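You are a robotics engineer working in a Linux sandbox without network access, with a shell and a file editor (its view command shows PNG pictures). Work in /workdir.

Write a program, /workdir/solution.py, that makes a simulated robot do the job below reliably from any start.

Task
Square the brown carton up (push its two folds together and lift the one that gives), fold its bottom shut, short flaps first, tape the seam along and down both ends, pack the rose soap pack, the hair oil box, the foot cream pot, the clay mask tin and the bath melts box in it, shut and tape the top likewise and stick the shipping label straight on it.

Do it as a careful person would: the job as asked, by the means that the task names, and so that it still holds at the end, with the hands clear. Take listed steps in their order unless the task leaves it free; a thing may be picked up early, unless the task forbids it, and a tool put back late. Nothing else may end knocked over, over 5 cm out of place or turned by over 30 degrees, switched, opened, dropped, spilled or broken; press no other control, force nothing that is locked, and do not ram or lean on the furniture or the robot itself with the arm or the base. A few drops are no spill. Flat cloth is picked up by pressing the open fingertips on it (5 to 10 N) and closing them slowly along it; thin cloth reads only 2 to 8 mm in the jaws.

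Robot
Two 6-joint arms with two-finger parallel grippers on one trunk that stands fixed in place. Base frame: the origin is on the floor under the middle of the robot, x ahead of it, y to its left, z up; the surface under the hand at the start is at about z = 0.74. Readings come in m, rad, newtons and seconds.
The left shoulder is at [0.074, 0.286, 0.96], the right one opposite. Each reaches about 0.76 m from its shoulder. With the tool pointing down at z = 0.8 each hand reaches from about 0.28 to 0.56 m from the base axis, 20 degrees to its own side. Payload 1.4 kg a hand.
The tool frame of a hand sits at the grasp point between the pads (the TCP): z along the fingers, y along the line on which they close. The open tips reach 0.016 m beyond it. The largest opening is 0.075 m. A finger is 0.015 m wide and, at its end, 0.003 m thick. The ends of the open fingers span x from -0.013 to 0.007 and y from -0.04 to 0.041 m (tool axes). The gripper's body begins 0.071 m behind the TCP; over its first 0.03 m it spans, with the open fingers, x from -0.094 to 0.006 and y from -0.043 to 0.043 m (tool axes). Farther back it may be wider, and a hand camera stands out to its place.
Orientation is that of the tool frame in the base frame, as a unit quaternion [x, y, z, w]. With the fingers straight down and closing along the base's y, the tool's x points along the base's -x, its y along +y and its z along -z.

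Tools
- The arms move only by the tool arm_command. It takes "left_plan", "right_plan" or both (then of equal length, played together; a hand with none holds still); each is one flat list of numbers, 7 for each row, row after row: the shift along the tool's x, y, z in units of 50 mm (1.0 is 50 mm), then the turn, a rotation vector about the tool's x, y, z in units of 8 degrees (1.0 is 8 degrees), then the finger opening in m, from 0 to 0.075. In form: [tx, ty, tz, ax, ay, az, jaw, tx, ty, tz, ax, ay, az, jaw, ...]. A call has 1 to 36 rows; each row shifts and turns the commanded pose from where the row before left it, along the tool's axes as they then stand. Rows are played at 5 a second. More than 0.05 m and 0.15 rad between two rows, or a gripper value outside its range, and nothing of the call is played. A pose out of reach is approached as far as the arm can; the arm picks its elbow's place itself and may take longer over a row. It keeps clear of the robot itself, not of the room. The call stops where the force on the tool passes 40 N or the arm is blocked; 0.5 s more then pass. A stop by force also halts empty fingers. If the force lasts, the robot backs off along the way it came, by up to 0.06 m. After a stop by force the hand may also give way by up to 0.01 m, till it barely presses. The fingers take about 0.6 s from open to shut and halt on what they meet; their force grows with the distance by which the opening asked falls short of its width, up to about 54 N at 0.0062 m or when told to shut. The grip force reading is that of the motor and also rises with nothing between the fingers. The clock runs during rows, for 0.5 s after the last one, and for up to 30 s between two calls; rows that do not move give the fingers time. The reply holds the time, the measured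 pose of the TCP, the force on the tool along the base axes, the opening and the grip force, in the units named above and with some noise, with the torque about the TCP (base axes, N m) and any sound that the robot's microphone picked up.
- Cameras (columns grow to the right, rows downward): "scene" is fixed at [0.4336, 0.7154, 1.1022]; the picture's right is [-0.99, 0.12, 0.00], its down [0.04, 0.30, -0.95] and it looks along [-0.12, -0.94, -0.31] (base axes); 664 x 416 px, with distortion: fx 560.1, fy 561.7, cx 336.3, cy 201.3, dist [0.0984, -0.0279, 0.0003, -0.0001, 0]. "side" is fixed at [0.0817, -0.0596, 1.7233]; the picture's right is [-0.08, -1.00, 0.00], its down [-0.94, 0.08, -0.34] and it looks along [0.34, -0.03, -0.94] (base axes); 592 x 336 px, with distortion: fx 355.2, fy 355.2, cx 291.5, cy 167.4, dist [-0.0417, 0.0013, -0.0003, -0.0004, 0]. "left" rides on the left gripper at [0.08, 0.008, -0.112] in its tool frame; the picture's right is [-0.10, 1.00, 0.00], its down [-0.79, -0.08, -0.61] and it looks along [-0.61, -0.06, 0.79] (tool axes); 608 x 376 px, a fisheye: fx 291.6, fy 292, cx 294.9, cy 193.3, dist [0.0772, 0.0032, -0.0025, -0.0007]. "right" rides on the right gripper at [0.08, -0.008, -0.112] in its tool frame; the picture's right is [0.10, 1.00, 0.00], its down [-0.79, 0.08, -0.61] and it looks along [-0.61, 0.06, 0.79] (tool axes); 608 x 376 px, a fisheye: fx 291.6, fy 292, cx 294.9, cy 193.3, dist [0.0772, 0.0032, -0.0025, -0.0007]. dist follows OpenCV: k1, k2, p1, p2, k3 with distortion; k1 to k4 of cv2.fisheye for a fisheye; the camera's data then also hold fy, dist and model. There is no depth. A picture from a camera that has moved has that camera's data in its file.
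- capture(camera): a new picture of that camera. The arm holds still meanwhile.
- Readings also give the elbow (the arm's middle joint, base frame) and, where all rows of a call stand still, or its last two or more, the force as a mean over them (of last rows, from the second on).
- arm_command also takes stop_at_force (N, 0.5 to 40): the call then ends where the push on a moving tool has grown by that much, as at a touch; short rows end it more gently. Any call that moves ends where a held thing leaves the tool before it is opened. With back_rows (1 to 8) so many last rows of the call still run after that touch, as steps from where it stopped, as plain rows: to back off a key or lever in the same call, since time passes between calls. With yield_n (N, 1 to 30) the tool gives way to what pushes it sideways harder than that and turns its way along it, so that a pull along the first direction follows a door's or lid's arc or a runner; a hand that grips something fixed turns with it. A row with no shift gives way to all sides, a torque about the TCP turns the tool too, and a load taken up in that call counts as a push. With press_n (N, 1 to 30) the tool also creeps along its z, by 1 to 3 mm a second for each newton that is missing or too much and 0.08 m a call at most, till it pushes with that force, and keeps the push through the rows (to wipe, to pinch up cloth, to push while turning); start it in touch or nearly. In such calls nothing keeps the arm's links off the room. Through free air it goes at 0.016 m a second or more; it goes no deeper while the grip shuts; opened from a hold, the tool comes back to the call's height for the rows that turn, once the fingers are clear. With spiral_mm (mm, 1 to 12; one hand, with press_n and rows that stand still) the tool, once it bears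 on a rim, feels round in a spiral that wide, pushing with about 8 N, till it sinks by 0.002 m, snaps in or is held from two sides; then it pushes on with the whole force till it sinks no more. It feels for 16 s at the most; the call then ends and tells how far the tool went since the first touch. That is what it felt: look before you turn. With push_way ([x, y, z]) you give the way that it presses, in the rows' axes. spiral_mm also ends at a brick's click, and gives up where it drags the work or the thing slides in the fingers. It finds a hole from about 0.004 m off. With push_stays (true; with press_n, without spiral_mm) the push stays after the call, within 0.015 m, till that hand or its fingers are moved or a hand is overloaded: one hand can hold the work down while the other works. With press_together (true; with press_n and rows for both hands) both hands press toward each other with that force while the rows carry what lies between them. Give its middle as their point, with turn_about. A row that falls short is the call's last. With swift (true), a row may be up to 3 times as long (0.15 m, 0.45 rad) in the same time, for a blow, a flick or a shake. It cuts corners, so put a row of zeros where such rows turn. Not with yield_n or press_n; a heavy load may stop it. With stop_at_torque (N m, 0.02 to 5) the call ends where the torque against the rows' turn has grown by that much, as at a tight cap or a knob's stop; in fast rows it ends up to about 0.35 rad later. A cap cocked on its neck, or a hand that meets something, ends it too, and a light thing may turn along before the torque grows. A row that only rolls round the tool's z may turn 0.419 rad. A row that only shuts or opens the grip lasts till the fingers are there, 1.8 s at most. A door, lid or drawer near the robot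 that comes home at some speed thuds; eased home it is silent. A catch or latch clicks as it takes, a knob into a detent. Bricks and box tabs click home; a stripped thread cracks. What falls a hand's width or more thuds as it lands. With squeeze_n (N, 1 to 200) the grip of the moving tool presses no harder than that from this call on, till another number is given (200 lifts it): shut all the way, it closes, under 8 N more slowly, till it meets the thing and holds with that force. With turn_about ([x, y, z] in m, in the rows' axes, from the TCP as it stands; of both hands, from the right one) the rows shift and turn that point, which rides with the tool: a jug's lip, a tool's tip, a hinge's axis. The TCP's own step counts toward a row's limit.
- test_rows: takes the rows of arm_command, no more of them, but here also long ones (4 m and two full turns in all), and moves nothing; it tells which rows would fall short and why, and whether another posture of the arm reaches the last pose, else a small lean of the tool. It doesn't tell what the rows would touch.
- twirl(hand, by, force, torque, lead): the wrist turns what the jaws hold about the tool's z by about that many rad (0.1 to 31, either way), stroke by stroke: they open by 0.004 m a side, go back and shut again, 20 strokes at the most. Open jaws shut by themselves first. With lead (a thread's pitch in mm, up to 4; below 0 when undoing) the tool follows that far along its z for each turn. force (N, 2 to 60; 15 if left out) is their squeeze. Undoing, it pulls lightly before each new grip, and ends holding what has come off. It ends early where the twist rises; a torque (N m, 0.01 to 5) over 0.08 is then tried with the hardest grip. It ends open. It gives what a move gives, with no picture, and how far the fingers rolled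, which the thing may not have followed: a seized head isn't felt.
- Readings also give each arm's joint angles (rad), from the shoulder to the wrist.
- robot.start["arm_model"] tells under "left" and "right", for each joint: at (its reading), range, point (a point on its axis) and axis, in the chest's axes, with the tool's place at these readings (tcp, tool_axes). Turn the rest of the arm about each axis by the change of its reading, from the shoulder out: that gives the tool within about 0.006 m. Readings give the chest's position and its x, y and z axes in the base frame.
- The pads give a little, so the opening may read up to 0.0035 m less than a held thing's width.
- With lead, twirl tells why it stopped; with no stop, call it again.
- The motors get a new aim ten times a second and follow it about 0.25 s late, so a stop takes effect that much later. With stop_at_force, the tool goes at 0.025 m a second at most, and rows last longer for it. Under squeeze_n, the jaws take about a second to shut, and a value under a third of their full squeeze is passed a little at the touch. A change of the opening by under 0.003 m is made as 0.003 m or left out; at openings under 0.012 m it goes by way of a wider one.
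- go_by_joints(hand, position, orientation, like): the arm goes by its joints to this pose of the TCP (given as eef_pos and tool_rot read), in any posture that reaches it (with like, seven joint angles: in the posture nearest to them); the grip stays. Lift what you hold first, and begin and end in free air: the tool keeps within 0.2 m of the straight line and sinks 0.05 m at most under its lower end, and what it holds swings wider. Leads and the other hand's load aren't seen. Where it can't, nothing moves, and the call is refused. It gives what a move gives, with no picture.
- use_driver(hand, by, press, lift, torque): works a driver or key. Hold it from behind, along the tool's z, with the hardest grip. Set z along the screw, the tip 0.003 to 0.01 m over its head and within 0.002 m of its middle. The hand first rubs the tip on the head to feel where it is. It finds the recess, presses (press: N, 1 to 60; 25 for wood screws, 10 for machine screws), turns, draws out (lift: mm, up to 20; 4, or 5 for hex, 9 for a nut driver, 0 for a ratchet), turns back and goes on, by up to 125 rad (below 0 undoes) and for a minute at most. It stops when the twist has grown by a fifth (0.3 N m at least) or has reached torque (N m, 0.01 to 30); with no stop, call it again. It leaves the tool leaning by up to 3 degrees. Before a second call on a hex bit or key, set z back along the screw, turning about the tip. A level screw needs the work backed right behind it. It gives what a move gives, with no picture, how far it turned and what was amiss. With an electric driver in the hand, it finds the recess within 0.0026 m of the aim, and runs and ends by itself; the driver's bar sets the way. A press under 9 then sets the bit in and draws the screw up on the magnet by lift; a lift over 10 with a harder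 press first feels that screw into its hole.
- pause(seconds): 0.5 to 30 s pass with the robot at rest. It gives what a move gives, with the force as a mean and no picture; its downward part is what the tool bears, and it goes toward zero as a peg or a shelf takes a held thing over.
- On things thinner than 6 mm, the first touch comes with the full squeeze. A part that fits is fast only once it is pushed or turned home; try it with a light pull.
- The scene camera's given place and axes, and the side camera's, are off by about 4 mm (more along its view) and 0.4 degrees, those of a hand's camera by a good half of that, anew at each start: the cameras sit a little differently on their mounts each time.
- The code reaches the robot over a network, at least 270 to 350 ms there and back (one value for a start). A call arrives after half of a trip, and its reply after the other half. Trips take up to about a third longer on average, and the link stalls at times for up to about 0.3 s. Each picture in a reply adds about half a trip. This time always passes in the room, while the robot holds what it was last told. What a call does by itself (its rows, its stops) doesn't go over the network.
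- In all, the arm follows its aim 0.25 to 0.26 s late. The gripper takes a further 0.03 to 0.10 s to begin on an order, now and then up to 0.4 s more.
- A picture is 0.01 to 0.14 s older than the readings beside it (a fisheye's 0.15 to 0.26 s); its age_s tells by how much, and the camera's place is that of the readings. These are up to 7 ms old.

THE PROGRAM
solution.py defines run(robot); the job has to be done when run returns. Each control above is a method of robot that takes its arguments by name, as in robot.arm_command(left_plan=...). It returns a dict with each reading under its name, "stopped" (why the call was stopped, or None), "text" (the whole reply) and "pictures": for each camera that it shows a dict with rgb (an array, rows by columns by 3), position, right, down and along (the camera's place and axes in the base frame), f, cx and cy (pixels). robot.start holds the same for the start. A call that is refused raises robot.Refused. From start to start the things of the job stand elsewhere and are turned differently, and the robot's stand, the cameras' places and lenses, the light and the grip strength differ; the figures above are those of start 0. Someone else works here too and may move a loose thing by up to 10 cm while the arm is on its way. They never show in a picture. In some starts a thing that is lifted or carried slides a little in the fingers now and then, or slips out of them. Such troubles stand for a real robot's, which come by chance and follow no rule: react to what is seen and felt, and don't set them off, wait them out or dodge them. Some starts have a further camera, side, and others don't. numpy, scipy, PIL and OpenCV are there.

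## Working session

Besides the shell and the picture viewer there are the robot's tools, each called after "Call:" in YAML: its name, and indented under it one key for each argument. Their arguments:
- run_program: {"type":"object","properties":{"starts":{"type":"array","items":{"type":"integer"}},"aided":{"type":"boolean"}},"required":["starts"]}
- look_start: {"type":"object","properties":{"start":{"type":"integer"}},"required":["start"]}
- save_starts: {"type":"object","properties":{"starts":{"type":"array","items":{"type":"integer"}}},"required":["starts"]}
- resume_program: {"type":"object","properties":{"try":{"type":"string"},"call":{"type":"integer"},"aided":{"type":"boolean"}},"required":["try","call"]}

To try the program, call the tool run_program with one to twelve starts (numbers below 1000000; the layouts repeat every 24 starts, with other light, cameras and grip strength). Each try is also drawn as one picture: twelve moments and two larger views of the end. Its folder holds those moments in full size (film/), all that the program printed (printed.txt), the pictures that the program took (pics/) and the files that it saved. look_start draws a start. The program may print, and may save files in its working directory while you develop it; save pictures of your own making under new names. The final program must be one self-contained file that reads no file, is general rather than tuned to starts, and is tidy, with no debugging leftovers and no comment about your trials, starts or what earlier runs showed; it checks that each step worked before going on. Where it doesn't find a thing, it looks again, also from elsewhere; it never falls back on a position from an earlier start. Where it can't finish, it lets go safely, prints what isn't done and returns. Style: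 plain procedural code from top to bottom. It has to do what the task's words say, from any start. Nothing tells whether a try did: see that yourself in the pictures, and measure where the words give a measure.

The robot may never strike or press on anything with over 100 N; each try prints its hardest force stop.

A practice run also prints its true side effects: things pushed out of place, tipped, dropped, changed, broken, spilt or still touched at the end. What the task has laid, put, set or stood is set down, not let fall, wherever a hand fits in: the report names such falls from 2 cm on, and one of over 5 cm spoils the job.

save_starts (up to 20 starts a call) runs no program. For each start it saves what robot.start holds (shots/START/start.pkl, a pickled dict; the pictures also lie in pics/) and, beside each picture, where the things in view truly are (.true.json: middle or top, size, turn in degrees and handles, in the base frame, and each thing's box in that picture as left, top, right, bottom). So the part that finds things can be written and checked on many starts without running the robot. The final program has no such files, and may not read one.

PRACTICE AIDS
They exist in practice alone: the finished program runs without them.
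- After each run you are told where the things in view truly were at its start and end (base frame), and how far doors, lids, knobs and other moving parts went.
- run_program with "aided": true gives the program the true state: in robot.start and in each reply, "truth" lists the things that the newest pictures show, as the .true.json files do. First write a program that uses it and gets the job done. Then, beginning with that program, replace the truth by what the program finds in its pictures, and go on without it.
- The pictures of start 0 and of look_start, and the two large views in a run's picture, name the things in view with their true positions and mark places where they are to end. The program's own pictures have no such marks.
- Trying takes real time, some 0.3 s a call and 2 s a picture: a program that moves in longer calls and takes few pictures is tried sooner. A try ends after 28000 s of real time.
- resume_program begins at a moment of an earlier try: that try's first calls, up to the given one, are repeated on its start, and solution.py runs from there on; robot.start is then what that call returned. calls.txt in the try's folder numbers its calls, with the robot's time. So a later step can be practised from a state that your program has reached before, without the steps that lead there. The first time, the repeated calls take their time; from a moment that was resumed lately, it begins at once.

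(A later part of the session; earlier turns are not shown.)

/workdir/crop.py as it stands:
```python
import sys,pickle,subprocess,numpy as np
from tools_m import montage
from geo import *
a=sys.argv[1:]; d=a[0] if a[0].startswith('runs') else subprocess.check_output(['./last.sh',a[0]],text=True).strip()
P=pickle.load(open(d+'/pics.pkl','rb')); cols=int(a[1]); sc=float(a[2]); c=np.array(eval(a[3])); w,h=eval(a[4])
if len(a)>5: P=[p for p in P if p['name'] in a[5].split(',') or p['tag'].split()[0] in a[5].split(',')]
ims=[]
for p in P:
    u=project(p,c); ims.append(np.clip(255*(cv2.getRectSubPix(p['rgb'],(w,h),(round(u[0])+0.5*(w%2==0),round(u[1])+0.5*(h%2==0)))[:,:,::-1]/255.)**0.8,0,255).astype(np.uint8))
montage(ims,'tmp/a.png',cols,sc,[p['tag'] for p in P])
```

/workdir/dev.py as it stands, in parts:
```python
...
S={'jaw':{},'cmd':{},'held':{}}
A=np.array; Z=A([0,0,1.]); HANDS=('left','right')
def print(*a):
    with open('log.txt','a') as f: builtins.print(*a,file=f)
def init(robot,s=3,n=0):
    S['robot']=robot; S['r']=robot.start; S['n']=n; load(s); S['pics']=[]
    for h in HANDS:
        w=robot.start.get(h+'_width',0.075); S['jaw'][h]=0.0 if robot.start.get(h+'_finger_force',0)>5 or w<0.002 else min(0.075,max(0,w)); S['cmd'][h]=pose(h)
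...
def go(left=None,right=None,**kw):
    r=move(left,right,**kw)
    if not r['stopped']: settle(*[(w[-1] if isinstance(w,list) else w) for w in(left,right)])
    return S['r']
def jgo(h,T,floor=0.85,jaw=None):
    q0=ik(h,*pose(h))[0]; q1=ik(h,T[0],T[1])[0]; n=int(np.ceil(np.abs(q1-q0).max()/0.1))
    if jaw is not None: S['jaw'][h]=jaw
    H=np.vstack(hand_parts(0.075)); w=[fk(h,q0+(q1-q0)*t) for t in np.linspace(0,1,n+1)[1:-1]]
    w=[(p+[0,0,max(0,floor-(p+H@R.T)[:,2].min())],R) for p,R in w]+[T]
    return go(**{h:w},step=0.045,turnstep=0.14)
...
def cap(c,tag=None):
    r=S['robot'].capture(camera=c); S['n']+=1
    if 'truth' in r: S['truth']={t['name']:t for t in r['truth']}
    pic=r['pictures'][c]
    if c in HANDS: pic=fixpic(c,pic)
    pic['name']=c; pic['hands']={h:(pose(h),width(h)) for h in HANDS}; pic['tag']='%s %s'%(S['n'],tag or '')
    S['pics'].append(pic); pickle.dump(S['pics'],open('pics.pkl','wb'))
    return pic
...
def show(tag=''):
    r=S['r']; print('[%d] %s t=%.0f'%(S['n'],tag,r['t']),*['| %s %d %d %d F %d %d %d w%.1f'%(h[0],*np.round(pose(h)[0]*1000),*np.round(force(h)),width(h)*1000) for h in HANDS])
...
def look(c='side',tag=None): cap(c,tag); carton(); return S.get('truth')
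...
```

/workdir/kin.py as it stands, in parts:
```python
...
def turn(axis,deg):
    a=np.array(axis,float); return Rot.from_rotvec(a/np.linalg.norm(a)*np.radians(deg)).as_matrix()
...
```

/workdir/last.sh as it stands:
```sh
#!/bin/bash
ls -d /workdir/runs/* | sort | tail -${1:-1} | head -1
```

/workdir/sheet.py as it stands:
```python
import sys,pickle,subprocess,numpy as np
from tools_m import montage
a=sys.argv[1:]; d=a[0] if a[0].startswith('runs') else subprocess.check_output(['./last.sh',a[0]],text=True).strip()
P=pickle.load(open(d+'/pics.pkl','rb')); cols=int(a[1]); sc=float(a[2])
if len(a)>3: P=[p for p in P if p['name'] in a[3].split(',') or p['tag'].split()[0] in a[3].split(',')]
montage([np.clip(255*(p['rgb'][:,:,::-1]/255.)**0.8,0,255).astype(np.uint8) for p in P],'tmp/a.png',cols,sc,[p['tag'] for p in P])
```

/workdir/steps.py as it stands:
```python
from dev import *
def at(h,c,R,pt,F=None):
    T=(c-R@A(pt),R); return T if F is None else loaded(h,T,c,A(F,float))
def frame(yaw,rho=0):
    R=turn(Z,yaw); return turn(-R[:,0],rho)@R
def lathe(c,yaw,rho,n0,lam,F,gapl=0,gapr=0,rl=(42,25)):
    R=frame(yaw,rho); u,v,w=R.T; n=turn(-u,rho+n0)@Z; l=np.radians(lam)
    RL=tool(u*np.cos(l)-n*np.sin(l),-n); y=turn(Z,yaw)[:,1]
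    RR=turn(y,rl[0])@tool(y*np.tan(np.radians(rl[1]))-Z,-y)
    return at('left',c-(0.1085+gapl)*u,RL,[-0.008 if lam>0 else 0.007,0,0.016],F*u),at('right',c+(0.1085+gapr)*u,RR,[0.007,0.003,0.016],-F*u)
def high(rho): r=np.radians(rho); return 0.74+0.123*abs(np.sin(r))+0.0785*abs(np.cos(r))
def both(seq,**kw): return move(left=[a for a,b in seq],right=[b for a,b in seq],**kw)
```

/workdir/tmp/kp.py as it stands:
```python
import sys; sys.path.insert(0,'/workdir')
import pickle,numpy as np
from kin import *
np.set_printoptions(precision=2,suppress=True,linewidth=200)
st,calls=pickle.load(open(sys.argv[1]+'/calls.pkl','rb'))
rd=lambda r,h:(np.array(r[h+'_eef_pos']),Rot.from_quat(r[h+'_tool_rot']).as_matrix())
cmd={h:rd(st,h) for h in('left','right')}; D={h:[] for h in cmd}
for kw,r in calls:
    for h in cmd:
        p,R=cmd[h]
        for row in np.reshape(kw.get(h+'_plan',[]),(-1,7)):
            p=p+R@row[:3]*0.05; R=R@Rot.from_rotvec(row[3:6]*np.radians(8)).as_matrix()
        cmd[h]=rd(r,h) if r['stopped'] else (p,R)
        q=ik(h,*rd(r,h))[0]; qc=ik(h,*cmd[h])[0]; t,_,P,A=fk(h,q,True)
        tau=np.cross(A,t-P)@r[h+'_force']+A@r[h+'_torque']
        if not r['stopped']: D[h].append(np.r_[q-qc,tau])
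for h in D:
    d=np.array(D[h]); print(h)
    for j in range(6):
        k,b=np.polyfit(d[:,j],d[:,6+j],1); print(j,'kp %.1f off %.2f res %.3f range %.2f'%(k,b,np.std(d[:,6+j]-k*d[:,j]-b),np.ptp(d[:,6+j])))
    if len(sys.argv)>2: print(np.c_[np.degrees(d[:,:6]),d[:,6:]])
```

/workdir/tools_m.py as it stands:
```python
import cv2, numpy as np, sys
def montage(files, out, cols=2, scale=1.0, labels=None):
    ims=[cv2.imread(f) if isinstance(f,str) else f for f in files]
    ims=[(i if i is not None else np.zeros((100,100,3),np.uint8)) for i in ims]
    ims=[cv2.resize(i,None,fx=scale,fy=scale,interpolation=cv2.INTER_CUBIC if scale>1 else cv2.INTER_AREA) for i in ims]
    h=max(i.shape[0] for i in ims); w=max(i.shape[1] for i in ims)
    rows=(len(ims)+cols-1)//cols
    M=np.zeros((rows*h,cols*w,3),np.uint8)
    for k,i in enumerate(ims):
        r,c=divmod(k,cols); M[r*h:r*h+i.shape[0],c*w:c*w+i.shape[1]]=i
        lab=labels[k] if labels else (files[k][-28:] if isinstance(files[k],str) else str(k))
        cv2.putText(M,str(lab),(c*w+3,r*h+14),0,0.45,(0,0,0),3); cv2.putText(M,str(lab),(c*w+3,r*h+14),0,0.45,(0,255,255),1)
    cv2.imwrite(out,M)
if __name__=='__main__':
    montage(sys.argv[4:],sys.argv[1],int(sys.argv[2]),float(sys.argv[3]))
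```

Call:
resume_program:
  try: "runs/020_start3"
  call: 72
  aided: true

```text
start 3: the program ran to its end; ended at 129 s after 33 calls; force stops 3, the hardest at 60 N; side effects: order carton left top is still touched; picture: runs/021_start3/film.png
truly, at the start (base frame, m): brown carton middle [0.375, -0.105, 0.742], turned -90.0 degrees; rose soap pack middle [0.257, 0.204, 0.754], turned 66.0 degrees; brown carton inside top [0.333, -0.105, 0.818], turned -90.0 degrees; hair oil box middle [0.394, 0.24, 0.757], turned -119.0 degrees; foot cream pot middle [0.347, 0.14, 0.759], turned 87.0 degrees; clay mask tin middle [0.451, 0.057, 0.754], turned 37.0 degrees; bath melts box middle [0.544, 0.042, 0.758], turned -46.0 degrees; shipping label middle [0.522, 0.182, 0.815], turned -78.0 degrees; purple face cloth middle [0.302, 0.435, 0.768], its own corners [[0.325, 0.547, 0.743], [0.36, 0.43, 0.745], [0.268, 0.32, 0.743], [0.366, 0.452, 0.786]], 21% lying open; brown carton left bottom flap middle [0.293, -0.075, 0.748], turned to 0.0 degrees (shut 90.0, open 0.0); brown carton front bottom flap middle [0.289, -0.105, 0.742], turned to 0.0 degrees (shut 90.0, open 0.0); brown carton left wall middle [0.375, -0.075, 0.748], turned to 2.0 degrees (shut 90.0, open 0.0); brown carton back bottom flap middle [0.289, -0.255, 0.751], turned to 0.0 degrees (shut 90.0, open 0.0); brown carton left top flap middle [0.457, -0.075, 0.748], turned to 0.0 degrees (shut 90.0, open 0.0); brown carton back wall middle [0.375, -0.255, 0.751], turned to 178.0 degrees (shut 90.0, open 0.0); brown carton front top flap middle [0.461, -0.105, 0.742], turned to 0.0 degrees (shut 90.0, open 0.0)
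truly, at the end (base frame, m): brown carton middle [0.366, -0.118, 0.745], turned -86.0 degrees; rose soap pack middle [0.257, 0.204, 0.754], turned 66.0 degrees; hair oil box middle [0.394, 0.24, 0.757], turned -119.0 degrees; foot cream pot middle [0.347, 0.14, 0.759], turned 87.0 degrees; clay mask tin middle [0.451, 0.057, 0.754], turned 37.0 degrees; bath melts box middle [0.544, 0.042, 0.758], turned -46.0 degrees; shipping label middle [0.522, 0.182, 0.815], turned -78.0 degrees; brown carton right wall middle [0.378, -0.224, 0.822], turned to 89.9 degrees (shut 90.0, open 0.0); brown carton left wall middle [0.364, -0.011, 0.822], turned to 89.9 degrees (shut 90.0, open 0.0); brown carton left top flap middle [0.446, -0.002, 0.816], turned to -5.4 degrees (shut 90.0, open 0.0); brown carton right top flap middle [0.46, -0.219, 0.816], turned to -0.3 degrees (shut 90.0, open 0.0); brown carton right bottom flap middle [0.296, -0.229, 0.828], turned to -0.0 degrees (shut 90.0, open 0.0); brown carton back wall middle [0.377, -0.117, 0.898], turned to 90.2 degrees (shut 90.0, open 0.0); brown carton back top flap middle [0.462, -0.112, 0.889], turned to 5.4 degrees (shut 90.0, open 0.0); brown carton left bottom flap middle [0.282, -0.016, 0.827], turned to 0.0 degrees (shut 90.0, open 0.0); brown carton back bottom flap middle [0.291, -0.123, 0.904], turned to 0.0 degrees (shut 90.0, open 0.0)
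truly, parts that move: brown carton left bottom flap turns from 90 (shut) to 0 (open) degrees: 0 at the start, 0 to 0 on the way, 0 at the end; brown carton front bottom flap turns from 90 (shut) to 0 (open) degrees: 0 at the start, 0 to 0.2 on the way, 0.2 at the end; brown carton left wall turns from 90 (shut) to 0 (open) degrees: 2 at the start, 2 to 135.1 on the way, 89.9 at the end; brown carton back bottom flap turns from 90 (shut) to 0 (open) degrees: 0 at the start, 0 to 0 on the way, 0 at the end; brown carton left top flap turns from 90 (shut) to 0 (open) degrees: 0 at the start, -6 to 0.3 on the way, -5.4 at the end; brown carton back wall turns from 90 (shut) to 0 (open) degrees: 178 at the start, 45 to 178 on the way, 90.2 at the end; brown carton front top flap turns from 90 (shut) to 0 (open) degrees: 0 at the start, 0 to 1 on the way, 1 at the end; brown carton back top flap turns from 90 (shut) to 0 (open) degrees: 0 at the start, 0 to 19.6 on the way, 5.4 at the end
```

```bash
cd /workdir; cat $(./last.sh)/log.txt; python3 sheet.py 1 3 1 left,right,scene
```

```text
[80]  t=108 | l 378 8 821 F 0 0 2 w75.1 | r 390 -264 827 F 2 -2 -2 w0.0
[84] squeeze t=111 | l 381 -8 825 F -1 6 0 w75.1 | r 386 -249 827 F 2 -7 -1 w0.0
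   carton [0.38, -0.133, 0.742] -86.0 0 bB=0 lB=0 rB=0 bT=0 lT=0 rT=0 bW=91 lW=88 rW=88
[86] rho 0 t=112 | l 383 -10 847 F 0 4 -3 w75.1 | r 390 -250 847 F 1 -6 -3 w0.0
   carton [0.38, -0.133, 0.752] -85.0 6 bB=0 lB=0 rB=0 bT=0 lT=0 rT=0 bW=97 lW=82 rW=82
[89] rho 20 t=115 | l 381 -13 890 F 1 -2 -2 w75.1 | r 382 -244 886 F 0 -1 -2 w0.0
   carton [0.374, -0.123, 0.769] -85.0 15 bB=0 lB=0 rB=0 bT=0 lT=0 rT=0 bW=111 lW=68 rW=68
[92] rho 45 t=118 | l 383 -8 905 F -3 3 1 w75.1 | r 381 -240 913 F 0 -2 -2 w0.0
   carton [0.369, -0.118, 0.767] -84.0 14 bB=0 lB=0 rB=0 bT=0 lT=0 rT=0 bW=108 lW=71 rW=71
[95] rho 70 t=120 | l 389 -12 917 F -1 0 5 w75.1 | r 380 -239 915 F 0 0 -2 w0.0
   carton [0.364, -0.117, 0.742] -87.0 0 bB=0 lB=0 rB=0 bT=2 lT=0 rT=0 bW=93 lW=86 rW=86
[98] rho 90 t=123 | l 394 -14 912 F 1 -1 18 w74.5 | r 380 -232 910 F -1 -1 9 w0.0
   carton [0.364, -0.117, 0.742] -87.0 0 bB=0 lB=0 rB=0 bT=13 lT=0 rT=0 bW=96 lW=83 rW=83
[101] down t=126 | l 395 -16 903 F 0 2 24 w73.9 | r 385 -225 907 F 0 -6 20 w0.0
   carton [0.364, -0.117, 0.743] -87.0 1 bB=0 lB=0 rB=0 bT=19 lT=0 rT=0 bW=97 lW=82 rW=82
[103] off t=128 | l 401 16 900 F 7 -1 27 w74.2 | r 389 -278 877 F -2 1 1 w0.0
   carton [0.366, -0.118, 0.745] -86.0 4 bB=0 lB=0 rB=0 bT=5 lT=-5 rT=0 bW=90 lW=89 rW=89
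```

View /workdir/tmp/a.png

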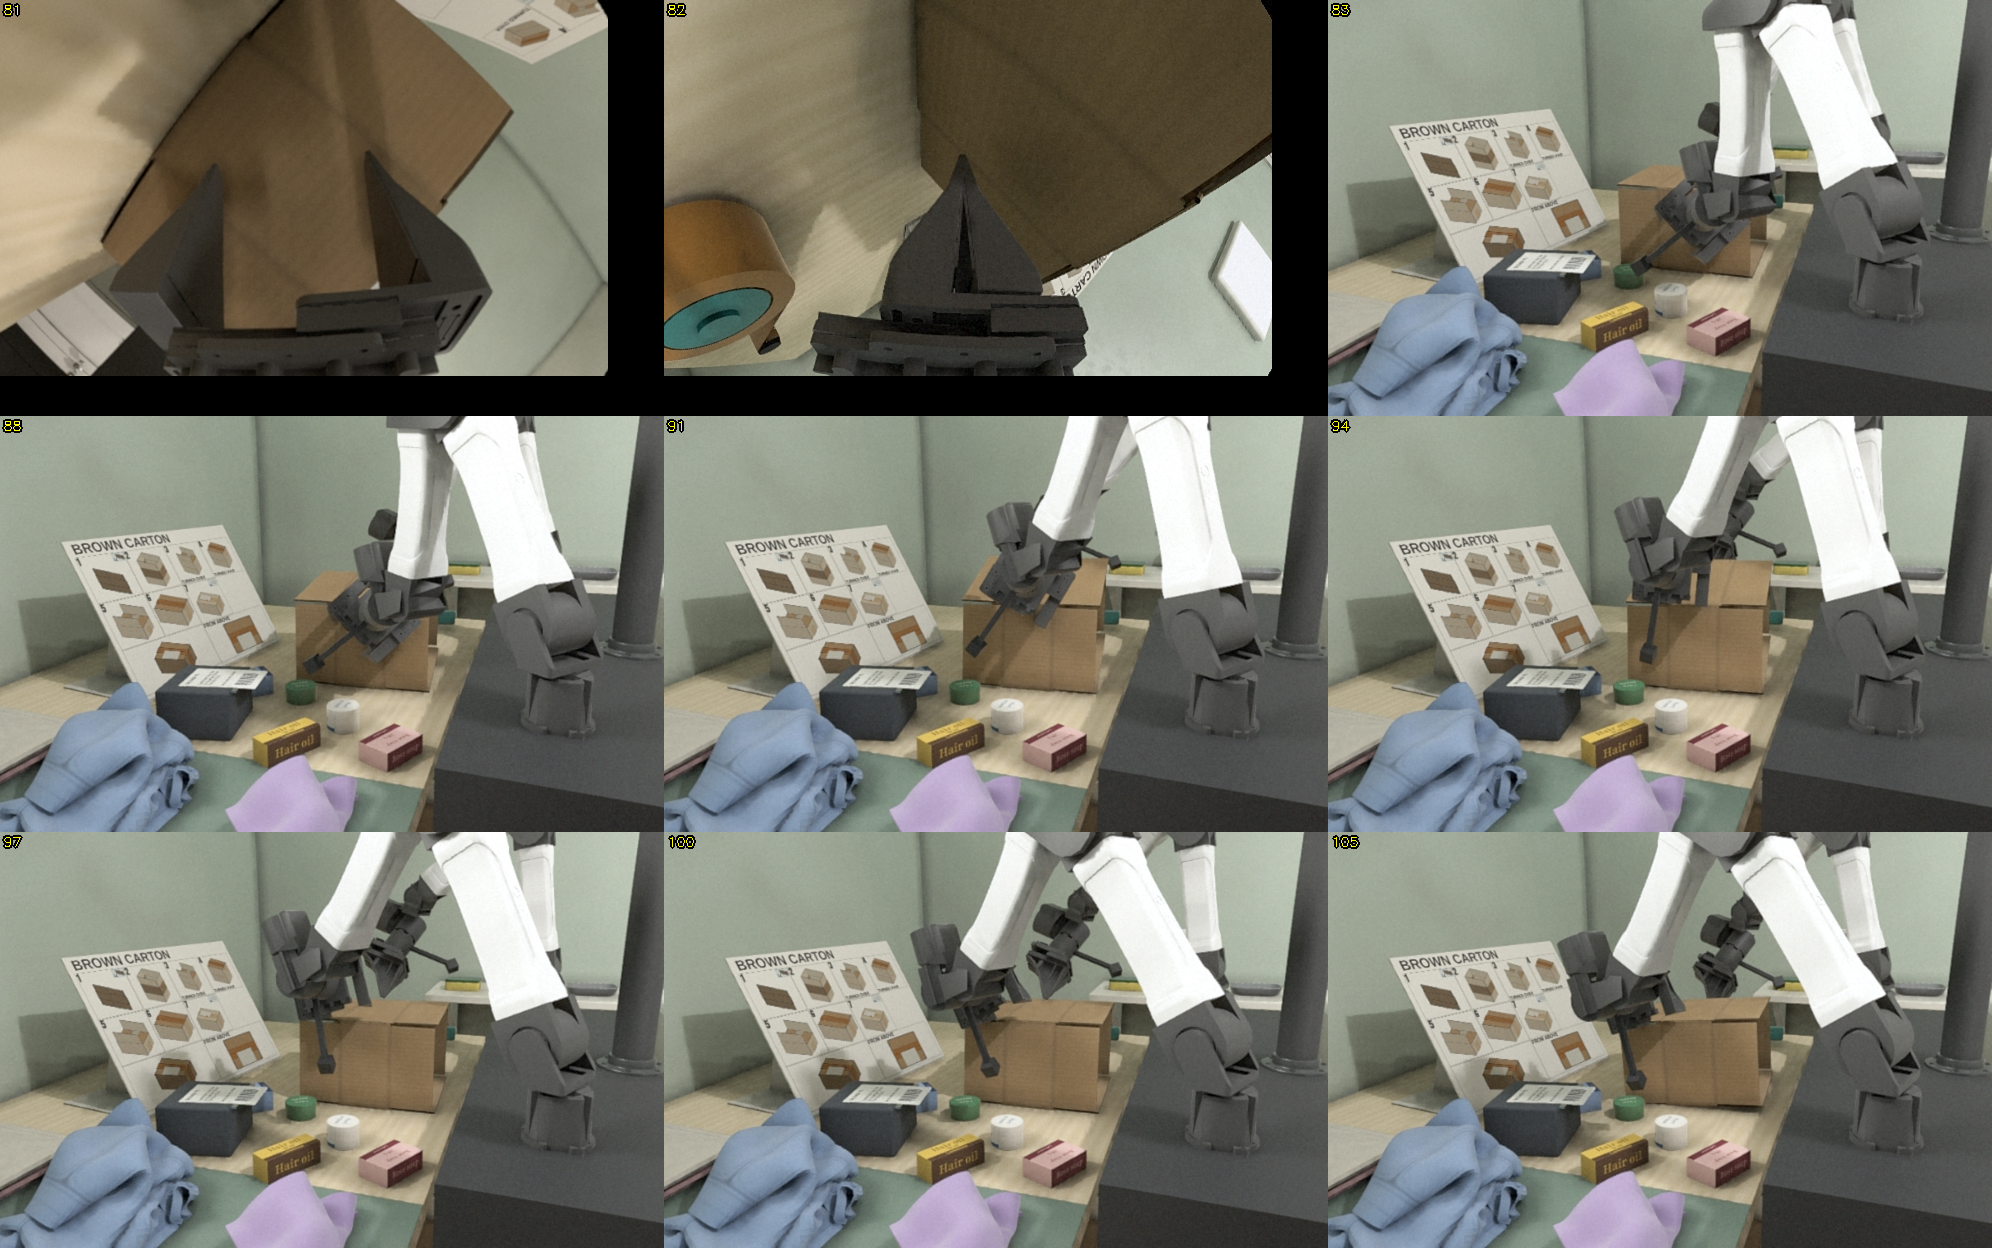

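```bash
cd /workdir; python3 crop.py 1 3 3 0.38,-0.1,0.85 210,150 85,87,90,93,96,99; python3 tmp/kp.py runs/021_start3 v | cut -c1-100 | grep -A9 -E '^\[\[' | head -24
```

```text
[[  0.1   -0.65  -0.14   3.21   0.92   1.33  -0.73  -0.78  -0.63  -0.37   0.27  -0.04]
 [  0.1   -0.19  -0.09   1.41   0.82   0.64   0.42  -0.7   -0.11  -0.23  -0.23   0.04]
 [  0.13   0.25   0.03  -1.11   0.55  -0.17  -0.19   0.6   -0.35   0.07   0.21  -0.06]
 [  0.15   0.31   0.09  -1.2    0.54  -0.03   0.08  -0.21  -0.29  -0.17  -0.01  -0.09]
 [  0.15   0.37   0.1   -1.26   0.54  -0.03   0.05  -0.42  -0.28  -0.23  -0.04  -0.06]
 [ -0.08   0.09   0.64   0.39  -0.68  -0.44  -0.22  -0.99  -0.4   -0.45  -0.    -0.07]
 [ -0.04  -0.16   0.43   0.55  -0.62  -0.47  -0.14   0.11   0.24   0.12   0.02   0.  ]
 [ -0.09  -0.13   0.18   0.45  -0.59  -0.48  -0.02  -0.74  -0.46  -0.36  -0.05  -0.04]
 [ -0.28  -0.07   0.28   2.11   2.97  -0.48  -1.66   0.41   1.41   0.37   0.51  -0.03]
 [ -0.26   0.91  -0.18   0.44   2.84  -0.56  -1.48   1.52   1.72   0.91   0.53  -0.02]
--
[[-0.04 -0.02 -0.02  0.01 -0.14 -0.13 -0.03  0.17  0.14 -0.03  0.05  0.07]
 [-0.04  0.01 -0.04  0.01 -0.14 -0.14 -0.12  0.02 -0.05 -0.11  0.07  0.05]
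 [-0.04  0.   -0.06  0.03 -0.14 -0.14 -0.02  0.4   0.03 -0.32  0.02  0.12]
 [ 0.22 -0.05  0.04  1.45  1.1  -0.06  0.53  0.09  0.83  0.64 -0.16  0.12]
 [ 0.22  0.19 -0.1   1.49  0.64 -0.07  0.59 -0.01  0.78  0.65 -0.14  0.11]
 [-0.02 -0.22 -0.53  3.43 -1.   -1.72  0.01 -0.13  0.    0.08 -0.1   0.01]
 [-0.11  0.08 -0.46  2.19 -1.45 -1.55 -0.15 -0.47 -0.32  0.01 -0.21  0.05]
 [-0.01  0.35 -0.22  0.52 -1.08 -1.15 -0.55  0.21 -0.51 -0.45  0.36 -0.17]
 [-0.3   0.44 -0.42 -0.08  2.88 -2.64 -2.53 -0.33 -1.38 -0.77  1.07 -0.29]
 [-0.39  0.29 -0.19 -1.47  2.95 -2.69 -1.94  0.52 -0.24 -0.43  1.1  -0.38]
```

View /workdir/tmp/a.png

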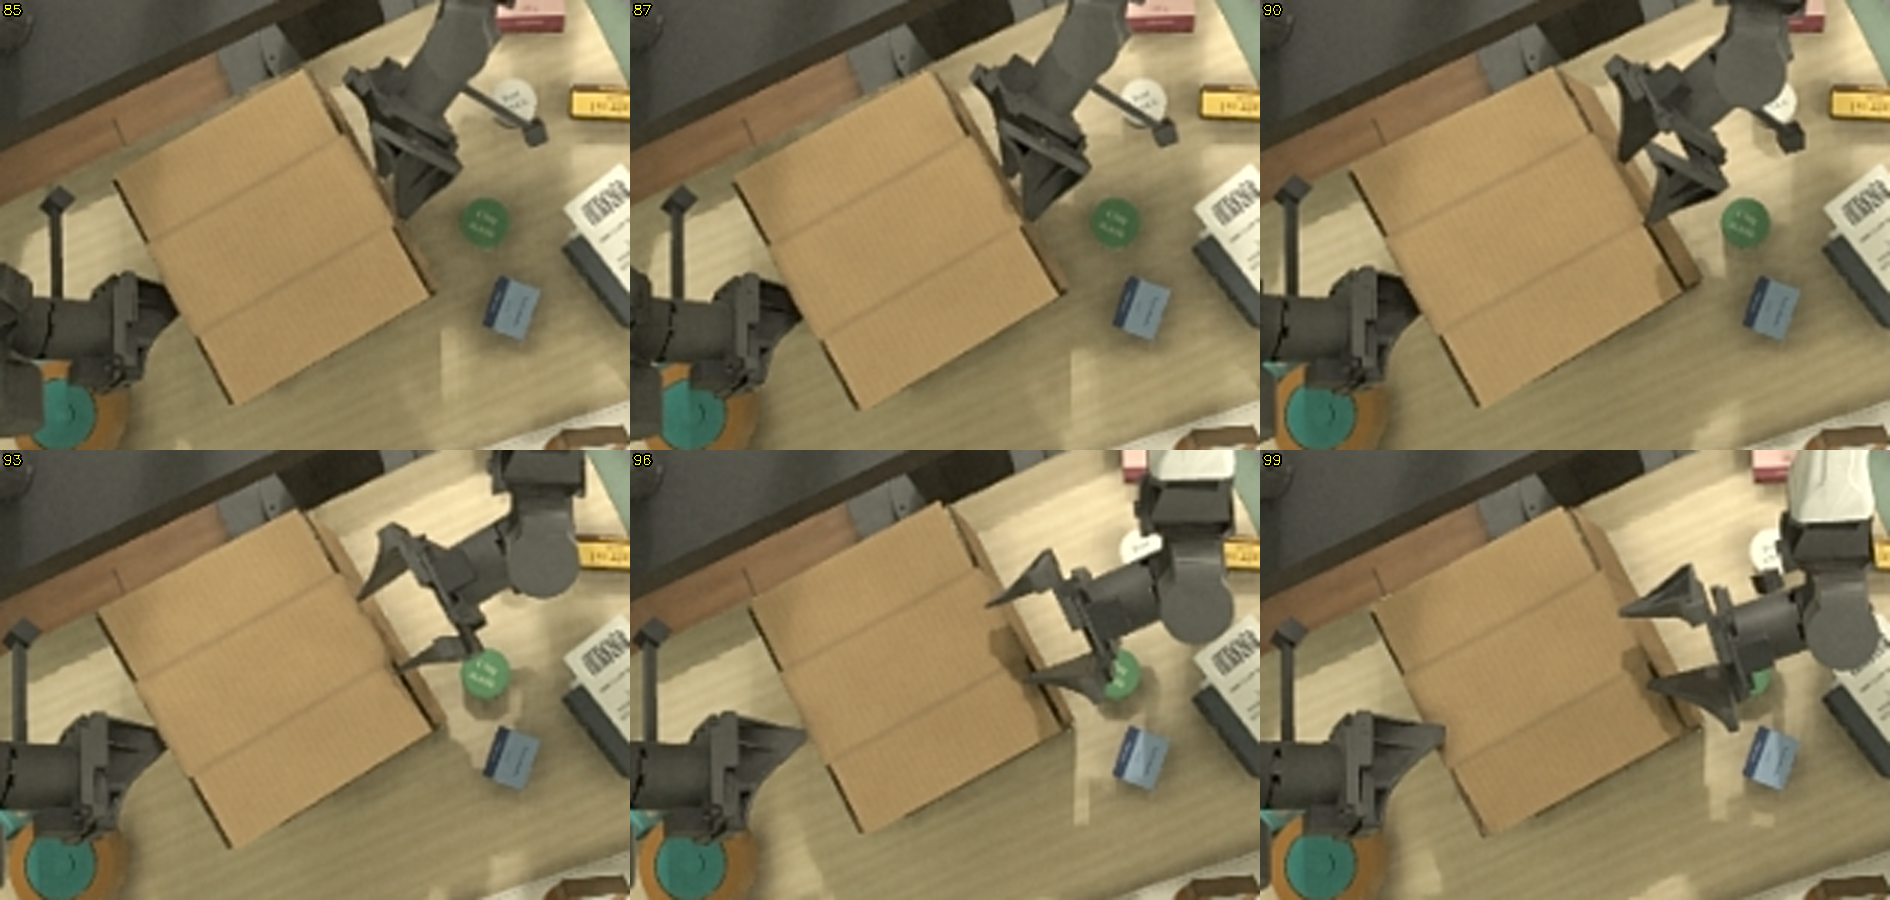

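```bash
cd /workdir; cat > solution.py <<'E'
import sys; sys.path.insert(0,'/workdir')
from steps import *
def run(robot):
    init(robot,n=72); c=A([0.382,-0.129,0.8185]); yaw=-88; F=18
    a,b=lathe(c,yaw,0,-45,30,0,0.03,0.03)
    jgo('left',(a[0]+0.06*Z,a[1]),jaw=0.075); jgo('right',(b[0]+0.12*Z,b[1]),jaw=0.0)
    go(*lathe(c,yaw,0,-45,30,0,0.012,0.012)); show()
    both([lathe(c,yaw,0,-45,30,0,-0.004,-0.004)],step=0.008,keep=True); show('touch'); look()
    both([lathe(c,yaw,0,-45,30,F,-0.004,-0.004)],step=0.005,keep=True); show('squeeze'); look()
    for rho,lam in((0,30),(20,25),(45,15),(70,15),(90,15)):
        c[2]=high(rho)+0.02; both([lathe(c,yaw,rho,-45,lam,F,-0.004,-0.004)],step=0.02,keep=True); show('rho %d'%rho); T=look(); cap('scene')
        if rho==0 and T['brown carton']['centre'][2]<0.755: return
    c[2]=high(90); both([lathe(c,yaw,90,-45,15,F,-0.004,-0.004)],step=0.01,keep=True); show('down'); look()
    both([lathe(c,yaw,90,-45,15,0),lathe(c,yaw,90,-45,15,0,0.03,0.03)],step=0.01,keep=True); show('off'); look(); cap('scene')
E
```

```text
(no output)
```

Call:
resume_program:
  try: "runs/020_start3"
  call: 72
  aided: true

```text
start 3: the program ran to its end; ended at 115 s after 15 calls; force stops 0; side effects: order carton right is still touched; order carton left is still touched; picture: runs/022_start3/film.png
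truly, at the start (base frame, m): brown carton middle [0.375, -0.105, 0.742], turned -90.0 degrees; rose soap pack middle [0.257, 0.204, 0.754], turned 66.0 degrees; brown carton inside top [0.333, -0.105, 0.818], turned -90.0 degrees; hair oil box middle [0.394, 0.24, 0.757], turned -119.0 degrees; foot cream pot middle [0.347, 0.14, 0.759], turned 87.0 degrees; clay mask tin middle [0.451, 0.057, 0.754], turned 37.0 degrees; bath melts box middle [0.544, 0.042, 0.758], turned -46.0 degrees; shipping label middle [0.522, 0.182, 0.815], turned -78.0 degrees; purple face cloth middle [0.302, 0.435, 0.768], its own corners [[0.325, 0.547, 0.743], [0.36, 0.43, 0.745], [0.268, 0.32, 0.743], [0.366, 0.452, 0.786]], 21% lying open; brown carton left bottom flap middle [0.293, -0.075, 0.748], turned to 0.0 degrees (shut 90.0, open 0.0); brown carton front bottom flap middle [0.289, -0.105, 0.742], turned to 0.0 degrees (shut 90.0, open 0.0); brown carton left wall middle [0.375, -0.075, 0.748], turned to 2.0 degrees (shut 90.0, open 0.0); brown carton back bottom flap middle [0.289, -0.255, 0.751], turned to 0.0 degrees (shut 90.0, open 0.0); brown carton left top flap middle [0.457, -0.075, 0.748], turned to 0.0 degrees (shut 90.0, open 0.0); brown carton back wall middle [0.375, -0.255, 0.751], turned to 178.0 degrees (shut 90.0, open 0.0); brown carton front top flap middle [0.461, -0.105, 0.742], turned to 0.0 degrees (shut 90.0, open 0.0)
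truly, at the end (base frame, m): brown carton middle [0.38, -0.127, 0.753], turned -80.0 degrees; rose soap pack middle [0.257, 0.204, 0.754], turned 66.0 degrees; hair oil box middle [0.394, 0.24, 0.757], turned -119.0 degrees; foot cream pot middle [0.347, 0.14, 0.759], turned 87.0 degrees; clay mask tin middle [0.451, 0.057, 0.754], turned 37.0 degrees; bath melts box middle [0.544, 0.042, 0.758], turned -46.0 degrees; shipping label middle [0.522, 0.182, 0.815], turned -78.0 degrees; brown carton right wall middle [0.4, -0.246, 0.84], turned to 72.2 degrees (shut 90.0, open 0.0); brown carton left wall middle [0.365, -0.036, 0.817], turned to 72.2 degrees (shut 90.0, open 0.0); brown carton left top flap middle [0.446, -0.022, 0.817], turned to 0.0 degrees (shut 90.0, open 0.0); brown carton right bottom flap middle [0.319, -0.259, 0.84], turned to -0.0 degrees (shut 90.0, open 0.0); brown carton right top flap middle [0.481, -0.232, 0.84], turned to -0.0 degrees (shut 90.0, open 0.0); brown carton left bottom flap middle [0.284, -0.05, 0.817], turned to 0.0 degrees (shut 90.0, open 0.0); brown carton back wall middle [0.385, -0.155, 0.904], turned to 107.8 degrees (shut 90.0, open 0.0); brown carton back bottom flap middle [0.3, -0.17, 0.904], turned to 0.0 degrees (shut 90.0, open 0.0); brown carton back top flap middle [0.47, -0.141, 0.904], turned to 0.0 degrees (shut 90.0, open 0.0)
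truly, parts that move: brown carton left bottom flap turns from 90 (shut) to 0 (open) degrees: 0 at the start, 0 to 0 on the way, 0 at the end; brown carton front bottom flap turns from 90 (shut) to 0 (open) degrees: 0 at the start, 0 to 0.2 on the way, 0.2 at the end; brown carton left wall turns from 90 (shut) to 0 (open) degrees: 2 at the start, 2 to 92.5 on the way, 72.2 at the end; brown carton back bottom flap turns from 90 (shut) to 0 (open) degrees: 0 at the start, 0 to 0 on the way, 0 at the end; brown carton left top flap turns from 90 (shut) to 0 (open) degrees: 0 at the start, 0 to 0 on the way, 0 at the end; brown carton back wall turns from 90 (shut) to 0 (open) degrees: 178 at the start, 87.5 to 178 on the way, 107.8 at the end; brown carton front top flap turns from 90 (shut) to 0 (open) degrees: 0 at the start, 0 to 1 on the way, 1 at the end; brown carton right wall turns from 90 (shut) to 0 (open) degrees: 92.5 at the start, 72.2 to 92.5 on the way, 72.2 at the end
```

```bash
cd /workdir; cat $(./last.sh)/log.txt; python3 sheet.py 1 3 0.8 scene
```

```text
[80]  t=107 | l 378 8 821 F 0 0 2 w75.1 | r 390 -264 828 F 2 0 -2 w0.0
[81] touch t=109 | l 379 -7 822 F -1 3 2 w75.1 | r 387 -251 826 F 2 -3 -1 w0.0
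   carton [0.381, -0.133, 0.742] -86.0 0 bB=0 lB=0 rB=0 bT=0 lT=0 rT=0 bW=91 lW=88 rW=88
[83] squeeze t=112 | l 381 -12 824 F -2 17 3 w75.1 | r 388 -248 827 F 2 -18 0 w0.0
   carton [0.383, -0.134, 0.742] -85.0 0 bB=0 lB=0 rB=0 fT=1 lT=0 rT=0 bW=92 lW=88 rW=88
[85] rho 0 t=114 | l 379 -19 855 F -1 15 1 w74.8 | r 395 -249 847 F 4 -15 1 w0.0
   carton [0.38, -0.127, 0.753] -80.0 6 bB=0 lB=0 rB=0 bT=0 lT=0 rT=0 bW=107 lW=72 rW=72
```

```bash
cd /workdir; cat >> steps.py <<'E'
def tube():
    T=look(); a,b=[A(T['brown carton %s wall'%k]['centre']) if 'brown carton %s wall'%k in T else None for k in('left','right')]
    if a is None or b is None:
        for c in('scene','left','right'):
            cap(c); T=S['truth']
            a,b=[A(T['brown carton %s wall'%k]['centre']) if 'brown carton %s wall'%k in T else o for k,o in(('left',a),('right',b))]
            if a is not None and b is not None: break
    print('   walls',a,b); return (a+b)/2,np.degrees(np.arctan2(*(b-a)[[1,0]]))
E
cat > solution.py <<'E'
import sys; sys.path.insert(0,'/workdir')
from steps import *
def run(robot):
    init(robot,n=72); c,yaw=tube(); F=10; first=True
    for n0,lam,jaw in((0,40,0.05),(0,40,0.0),(-45,40,0.075),(-60,30,0.0)):
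        L=lambda F,g=-0.003,dz=0:lathe(c+dz*Z,yaw,0,n0,lam,F,g,g)
        a,b=L(0,0.03)
        if first: jgo('left',(a[0]+0.06*Z,a[1]),jaw=jaw); jgo('right',(b[0]+0.12*Z,b[1]),jaw=0.0); first=False
        S['jaw']['left']=jaw; go(*L(0,0.015)); print('==',n0,lam,jaw)
        both([L(0),L(F)],step=0.006,keep=True); show('squeeze'); tube()
        both([L(F,dz=0.02)],step=0.01,keep=True); show('lift'); tube(); cap('left')
        both([L(F),L(0),L(0,0.02)],step=0.01,keep=True); c,yaw=tube()
E
```

```text
(no output)
```

Call:
resume_program:
  try: "runs/020_start3"
  call: 72
  aided: true

```text
start 3: the program ran to its end; ended at 153 s after 45 calls; force stops 0; side effects: none; picture: runs/023_start3/film.png
truly, at the start (base frame, m): brown carton middle [0.375, -0.105, 0.742], turned -90.0 degrees; rose soap pack middle [0.257, 0.204, 0.754], turned 66.0 degrees; brown carton inside top [0.333, -0.105, 0.818], turned -90.0 degrees; hair oil box middle [0.394, 0.24, 0.757], turned -119.0 degrees; foot cream pot middle [0.347, 0.14, 0.759], turned 87.0 degrees; clay mask tin middle [0.451, 0.057, 0.754], turned 37.0 degrees; bath melts box middle [0.544, 0.042, 0.758], turned -46.0 degrees; shipping label middle [0.522, 0.182, 0.815], turned -78.0 degrees; purple face cloth middle [0.302, 0.435, 0.768], its own corners [[0.325, 0.547, 0.743], [0.36, 0.43, 0.745], [0.268, 0.32, 0.743], [0.366, 0.452, 0.786]], 21% lying open; brown carton left bottom flap middle [0.293, -0.075, 0.748], turned to 0.0 degrees (shut 90.0, open 0.0); brown carton front bottom flap middle [0.289, -0.105, 0.742], turned to 0.0 degrees (shut 90.0, open 0.0); brown carton left wall middle [0.375, -0.075, 0.748], turned to 2.0 degrees (shut 90.0, open 0.0); brown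 carton back bottom flap middle [0.289, -0.255, 0.751], turned to 0.0 degrees (shut 90.0, open 0.0); brown carton left top flap middle [0.457, -0.075, 0.748], turned to 0.0 degrees (shut 90.0, open 0.0); brown carton back wall middle [0.375, -0.255, 0.751], turned to 178.0 degrees (shut 90.0, open 0.0); brown carton front top flap middle [0.461, -0.105, 0.742], turned to 0.0 degrees (shut 90.0, open 0.0)
truly, at the end (base frame, m): brown carton middle [0.389, -0.128, 0.742], turned -86.0 degrees; rose soap pack middle [0.257, 0.204, 0.754], turned 66.0 degrees; hair oil box middle [0.394, 0.24, 0.757], turned -119.0 degrees; foot cream pot middle [0.347, 0.14, 0.759], turned 87.0 degrees; clay mask tin middle [0.451, 0.057, 0.754], turned 37.0 degrees; bath melts box middle [0.544, 0.042, 0.758], turned -46.0 degrees; shipping label middle [0.522, 0.182, 0.815], turned -78.0 degrees; brown carton left wall middle [0.382, -0.041, 0.817], turned to 74.6 degrees (shut 90.0, open 0.0); brown carton right wall middle [0.398, -0.254, 0.816], turned to 74.6 degrees (shut 90.0, open 0.0); brown carton left bottom flap middle [0.3, -0.047, 0.817], turned to 0.0 degrees (shut 90.0, open 0.0); brown carton right bottom flap middle [0.316, -0.26, 0.815], turned to -0.0 degrees (shut 90.0, open 0.0); brown carton left top flap middle [0.464, -0.035, 0.817], turned to 0.0 degrees (shut 90.0, open 0.0); brown carton right top flap middle [0.48, -0.248, 0.815], turned to -0.0 degrees (shut 90.0, open 0.0); brown carton back wall middle [0.391, -0.168, 0.89], turned to 105.4 degrees (shut 90.0, open 0.0); teal tape gun middle [0.408, -0.442, 0.769], turned 15.0 degrees; brown carton back bottom flap middle [0.305, -0.174, 0.89], turned to 0.0 degrees (shut 90.0, open 0.0)
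truly, parts that move: brown carton left bottom flap turns from 90 (shut) to 0 (open) degrees: 0 at the start, 0 to 0 on the way, 0 at the end; brown carton front bottom flap turns from 90 (shut) to 0 (open) degrees: 0 at the start, 0 to 0.2 on the way, 0.2 at the end; brown carton left wall turns from 90 (shut) to 0 (open) degrees: 2 at the start, 2 to 92.5 on the way, 74.6 at the end; brown carton back bottom flap turns from 90 (shut) to 0 (open) degrees: 0 at the start, 0 to 0 on the way, 0 at the end; brown carton left top flap turns from 90 (shut) to 0 (open) degrees: 0 at the start, 0 to 0 on the way, 0 at the end; brown carton back wall turns from 90 (shut) to 0 (open) degrees: 178 at the start, 87.5 to 178 on the way, 105.4 at the end; brown carton front top flap turns from 90 (shut) to 0 (open) degrees: 0 at the start, 0 to 1 on the way, 1 at the end; brown carton right wall turns from 90 (shut) to 0 (open) degrees: 92.5 at the start, 66.2 to 92.5 on the way, 74.6 at the end
```

```bash
cd /workdir; cat $(./last.sh)/log.txt
```

```text
   carton [0.382, -0.132, 0.742] -88.0 0 bB=0 fB=0 lB=0 rB=0 bT=0 rT=0 bW=87 lW=92 rW=92
   walls [ 0.379 -0.021  0.819] [ 0.385 -0.235  0.819]
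== 0 40 0.05
[82] squeeze t=110 | l 383 -9 827 F -3 11 3 w49.6 | r 385 -247 827 F 0 -9 0 w0.0
   carton [0.383, -0.115, 0.744] -88.0 1 bB=0 lB=0 rB=0 bT=0 lT=0 rT=0 bW=106 lW=73 rW=73
   walls [ 0.38  -0.028  0.816] [ 0.388 -0.241  0.819]
[84] lift t=112 | l 389 -15 849 F 0 5 0 w49.6 | r 386 -246 848 F 0 -7 -3 w0.0
   carton [0.383, -0.114, 0.754] -88.0 7 bB=0 lB=0 rB=0 bT=0 lT=0 rT=0 bW=112 lW=67 rW=67
   walls [ 0.38  -0.028  0.816] [ 0.387 -0.24   0.841]
   carton [0.383, -0.113, 0.742] -88.0 0 bB=0 lB=0 rB=0 bT=0 lT=0 rT=0 bW=106 lW=73 rW=73
   walls [ 0.381 -0.027  0.816] [ 0.387 -0.241  0.815]
== 0 40 0.0
[91] squeeze t=120 | l 381 -14 822 F -2 14 3 w0.0 | r 381 -251 824 F 3 -13 -2 w0.0
   carton [0.384, -0.116, 0.742] -88.0 0 bB=0 lB=0 rB=0 bT=0 lT=0 rT=0 bW=107 lW=72 rW=72
   walls [ 0.382 -0.032  0.816] [ 0.389 -0.246  0.815]
[93] lift t=122 | l 388 -22 848 F -1 9 1 w0.0 | r 381 -251 844 F -1 -10 -2 w0.0
   carton [0.384, -0.115, 0.752] -89.0 5 bB=0 lB=0 rB=0 bT=0 lT=0 rT=0 bW=113 lW=66 rW=66
   walls [ 0.383 -0.032  0.816] [ 0.388 -0.245  0.834]
   carton [0.385, -0.116, 0.742] -88.0 0 bB=0 lB=0 rB=0 bT=0 lT=0 rT=0 bW=108 lW=71 rW=71
   walls [ 0.383 -0.033  0.816] [ 0.389 -0.246  0.814]
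== -45 40 0.075
[101] squeeze t=134 | l 384 -20 826 F -3 9 -1 w75.1 | r 391 -259 827 F -3 -7 3 w0.0
   carton [0.385, -0.141, 0.742] -84.0 0 bB=0 lB=0 rB=0 fT=1 lT=0 rT=0 bW=92 lW=87 rW=87
   walls [ 0.375 -0.038  0.819] [ 0.396 -0.251  0.819]
[103] lift t=136 | l 383 -22 846 F -1 8 -4 w75.1 | r 392 -259 845 F 1 -8 -2 w0.0
   carton [0.387, -0.142, 0.75] -85.0 5 bB=0 lB=0 rB=0 bT=0 lT=0 rT=0 bW=97 lW=82 rW=82
   walls [ 0.379 -0.039  0.819] [ 0.397 -0.252  0.836]
   carton [0.385, -0.141, 0.742] -86.0 0 bB=0 lB=0 rB=0 lT=0 rT=0 bW=92 lW=87 rW=87
   walls [ 0.378 -0.038  0.819] [ 0.393 -0.251  0.819]
   unreachable left [ 0.375 -0.004  0.82 ] [ 43.  44. 149. -89.  73. -67.] -0.01
   unreachable left [ 0.375 -0.004  0.82 ] [ 43.  44. 149. -89.  73. -67.] -0.01
   unreachable left [ 0.375 -0.004  0.82 ] [ 43.  44. 149. -89.  73. -67.] -0.01
== -60 30 0.0
   unreachable left [ 0.367 -0.039  0.833] [ 46.  44. 145. -88.  71. -66.] -0.0
[111] squeeze t=147 | l 376 -25 823 F -2 9 -3 w0.0 | r 390 -261 828 F 2 -11 -2 w0.0
   carton [0.388, -0.131, 0.743] -87.0 0 bB=0 lB=0 rB=0 bT=0 lT=0 rT=0 bW=103 lW=76 rW=76
   walls [ 0.383 -0.042  0.819] [ 0.395 -0.255  0.818]
[113] lift t=149 | l 376 -25 844 F 1 8 -4 w0.0 | r 393 -262 847 F 0 -9 -3 w0.0
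   carton [0.389, -0.129, 0.764] -86.0 1 bB=0 lB=0 rB=0 bT=0 lT=0 rT=0 bW=105 lW=74 rW=74
   walls [ 0.383 -0.043  0.839] [ 0.397 -0.256  0.836]
   unreachable left [ 0.367 -0.039  0.833] [ 46.  44. 145. -88.  71. -66.] -0.0
   unreachable left [0.374 0.001 0.82 ] [ 42.  44. 150. -89.  72. -67.] -0.03
   carton [0.389, -0.128, 0.742] -86.0 0 bB=0 lB=0 rB=0 lT=0 rT=0 bW=105 lW=74 rW=74
   walls [ 0.382 -0.041  0.817] [ 0.398 -0.254  0.816]
```

```bash
cd /workdir; python3 sheet.py 1 2 1.2 left
```

```text
(no output)
```

View /workdir/tmp/a.png

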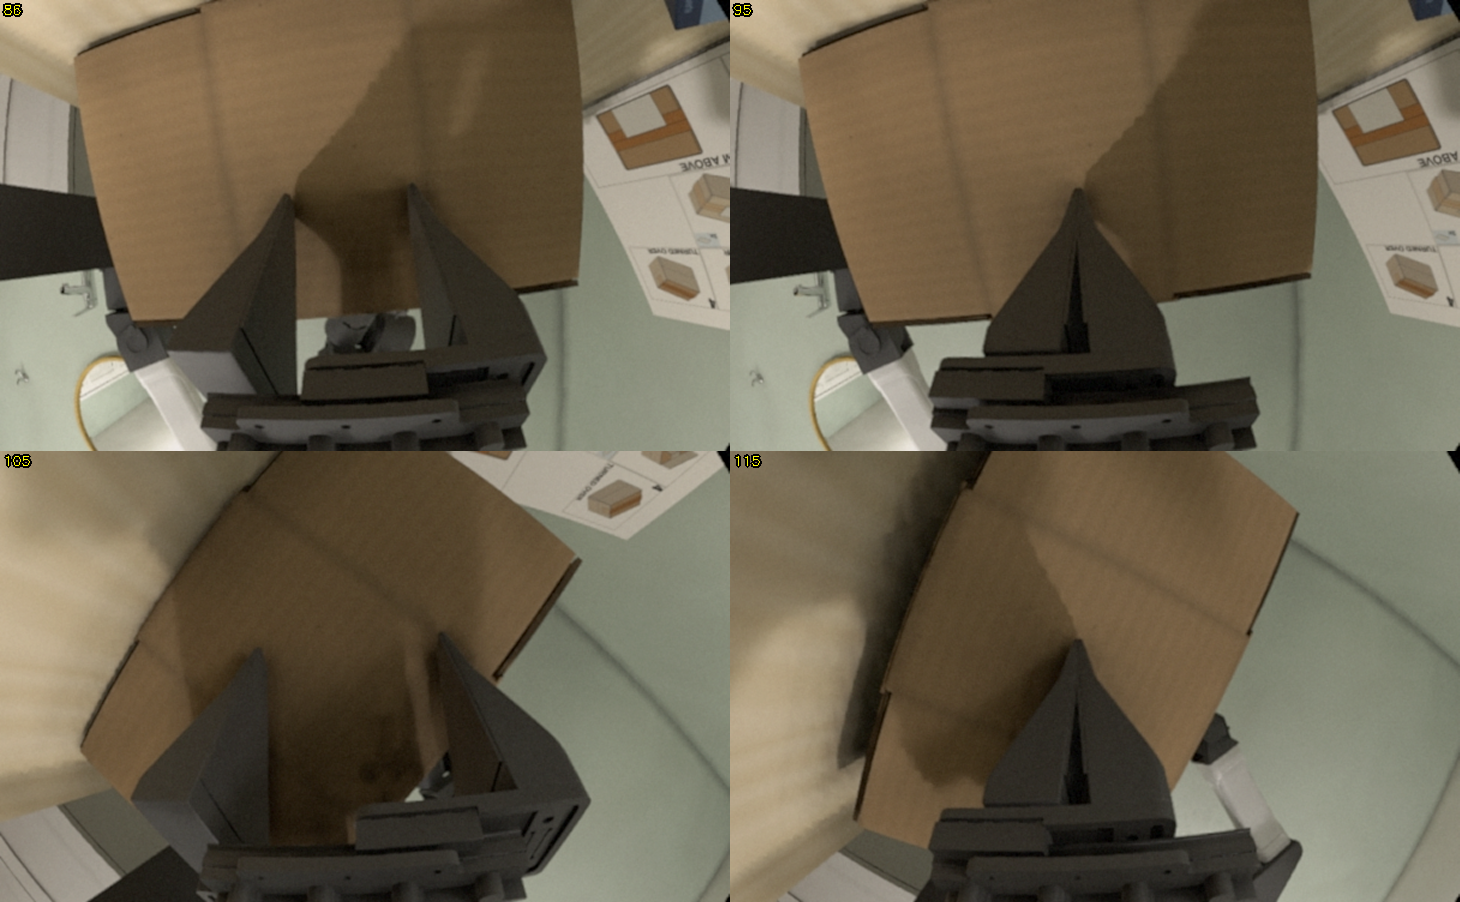

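```bash
cd /workdir; cat > solution.py <<'E'
import sys; sys.path.insert(0,'/workdir')
from steps import *
def run(robot):
    init(robot,n=72); c,yaw=tube(); F=10; first=True
    for n0,lam,jaw,tw in((-45,18,0.075,0),(-45,30,0.075,0),(-45,30,0.075,0),(-45,30,0.02,15),(-45,30,0.02,-15),(-45,30,0.0,0),(-45,30,0.0,15)):
        def L(F,g=-0.003,dz=0):
            a,b=lathe(c+dz*Z,yaw,0,n0,lam,F,g,g+0.004*(F>0)*-1); a0=lathe(c+dz*Z,yaw,0,n0,lam,0,g,g)[0]; u=turn(Z,yaw)[:,0]
            R=a0[1]@turn([1,0,0],tw); y=np.sign(R[:,1]@u)*(jaw/2+0.003)*(tw!=0)
            return at('left',c+dz*Z-(0.1085+g)*u,R,[-0.008,y,0.016],F*u),b
        a,b=L(0,0.03)
        if first: jgo('left',(a[0]+0.06*Z,a[1]),jaw=jaw); jgo('right',(b[0]+0.12*Z,b[1]),jaw=0.0); first=False
        S['jaw']['left']=jaw; go(*L(0,0.015)); print('==',n0,lam,jaw,tw)
        both([L(0),L(F)],step=0.006,keep=True); show('squeeze'); tube()
        both([L(F,dz=0.02)],step=0.01,keep=True); show('lift'); tube()
        both([L(F),L(0),L(0,0.02)],step=0.01,keep=True); c,yaw=tube()
E
```

```text
(no output)
```

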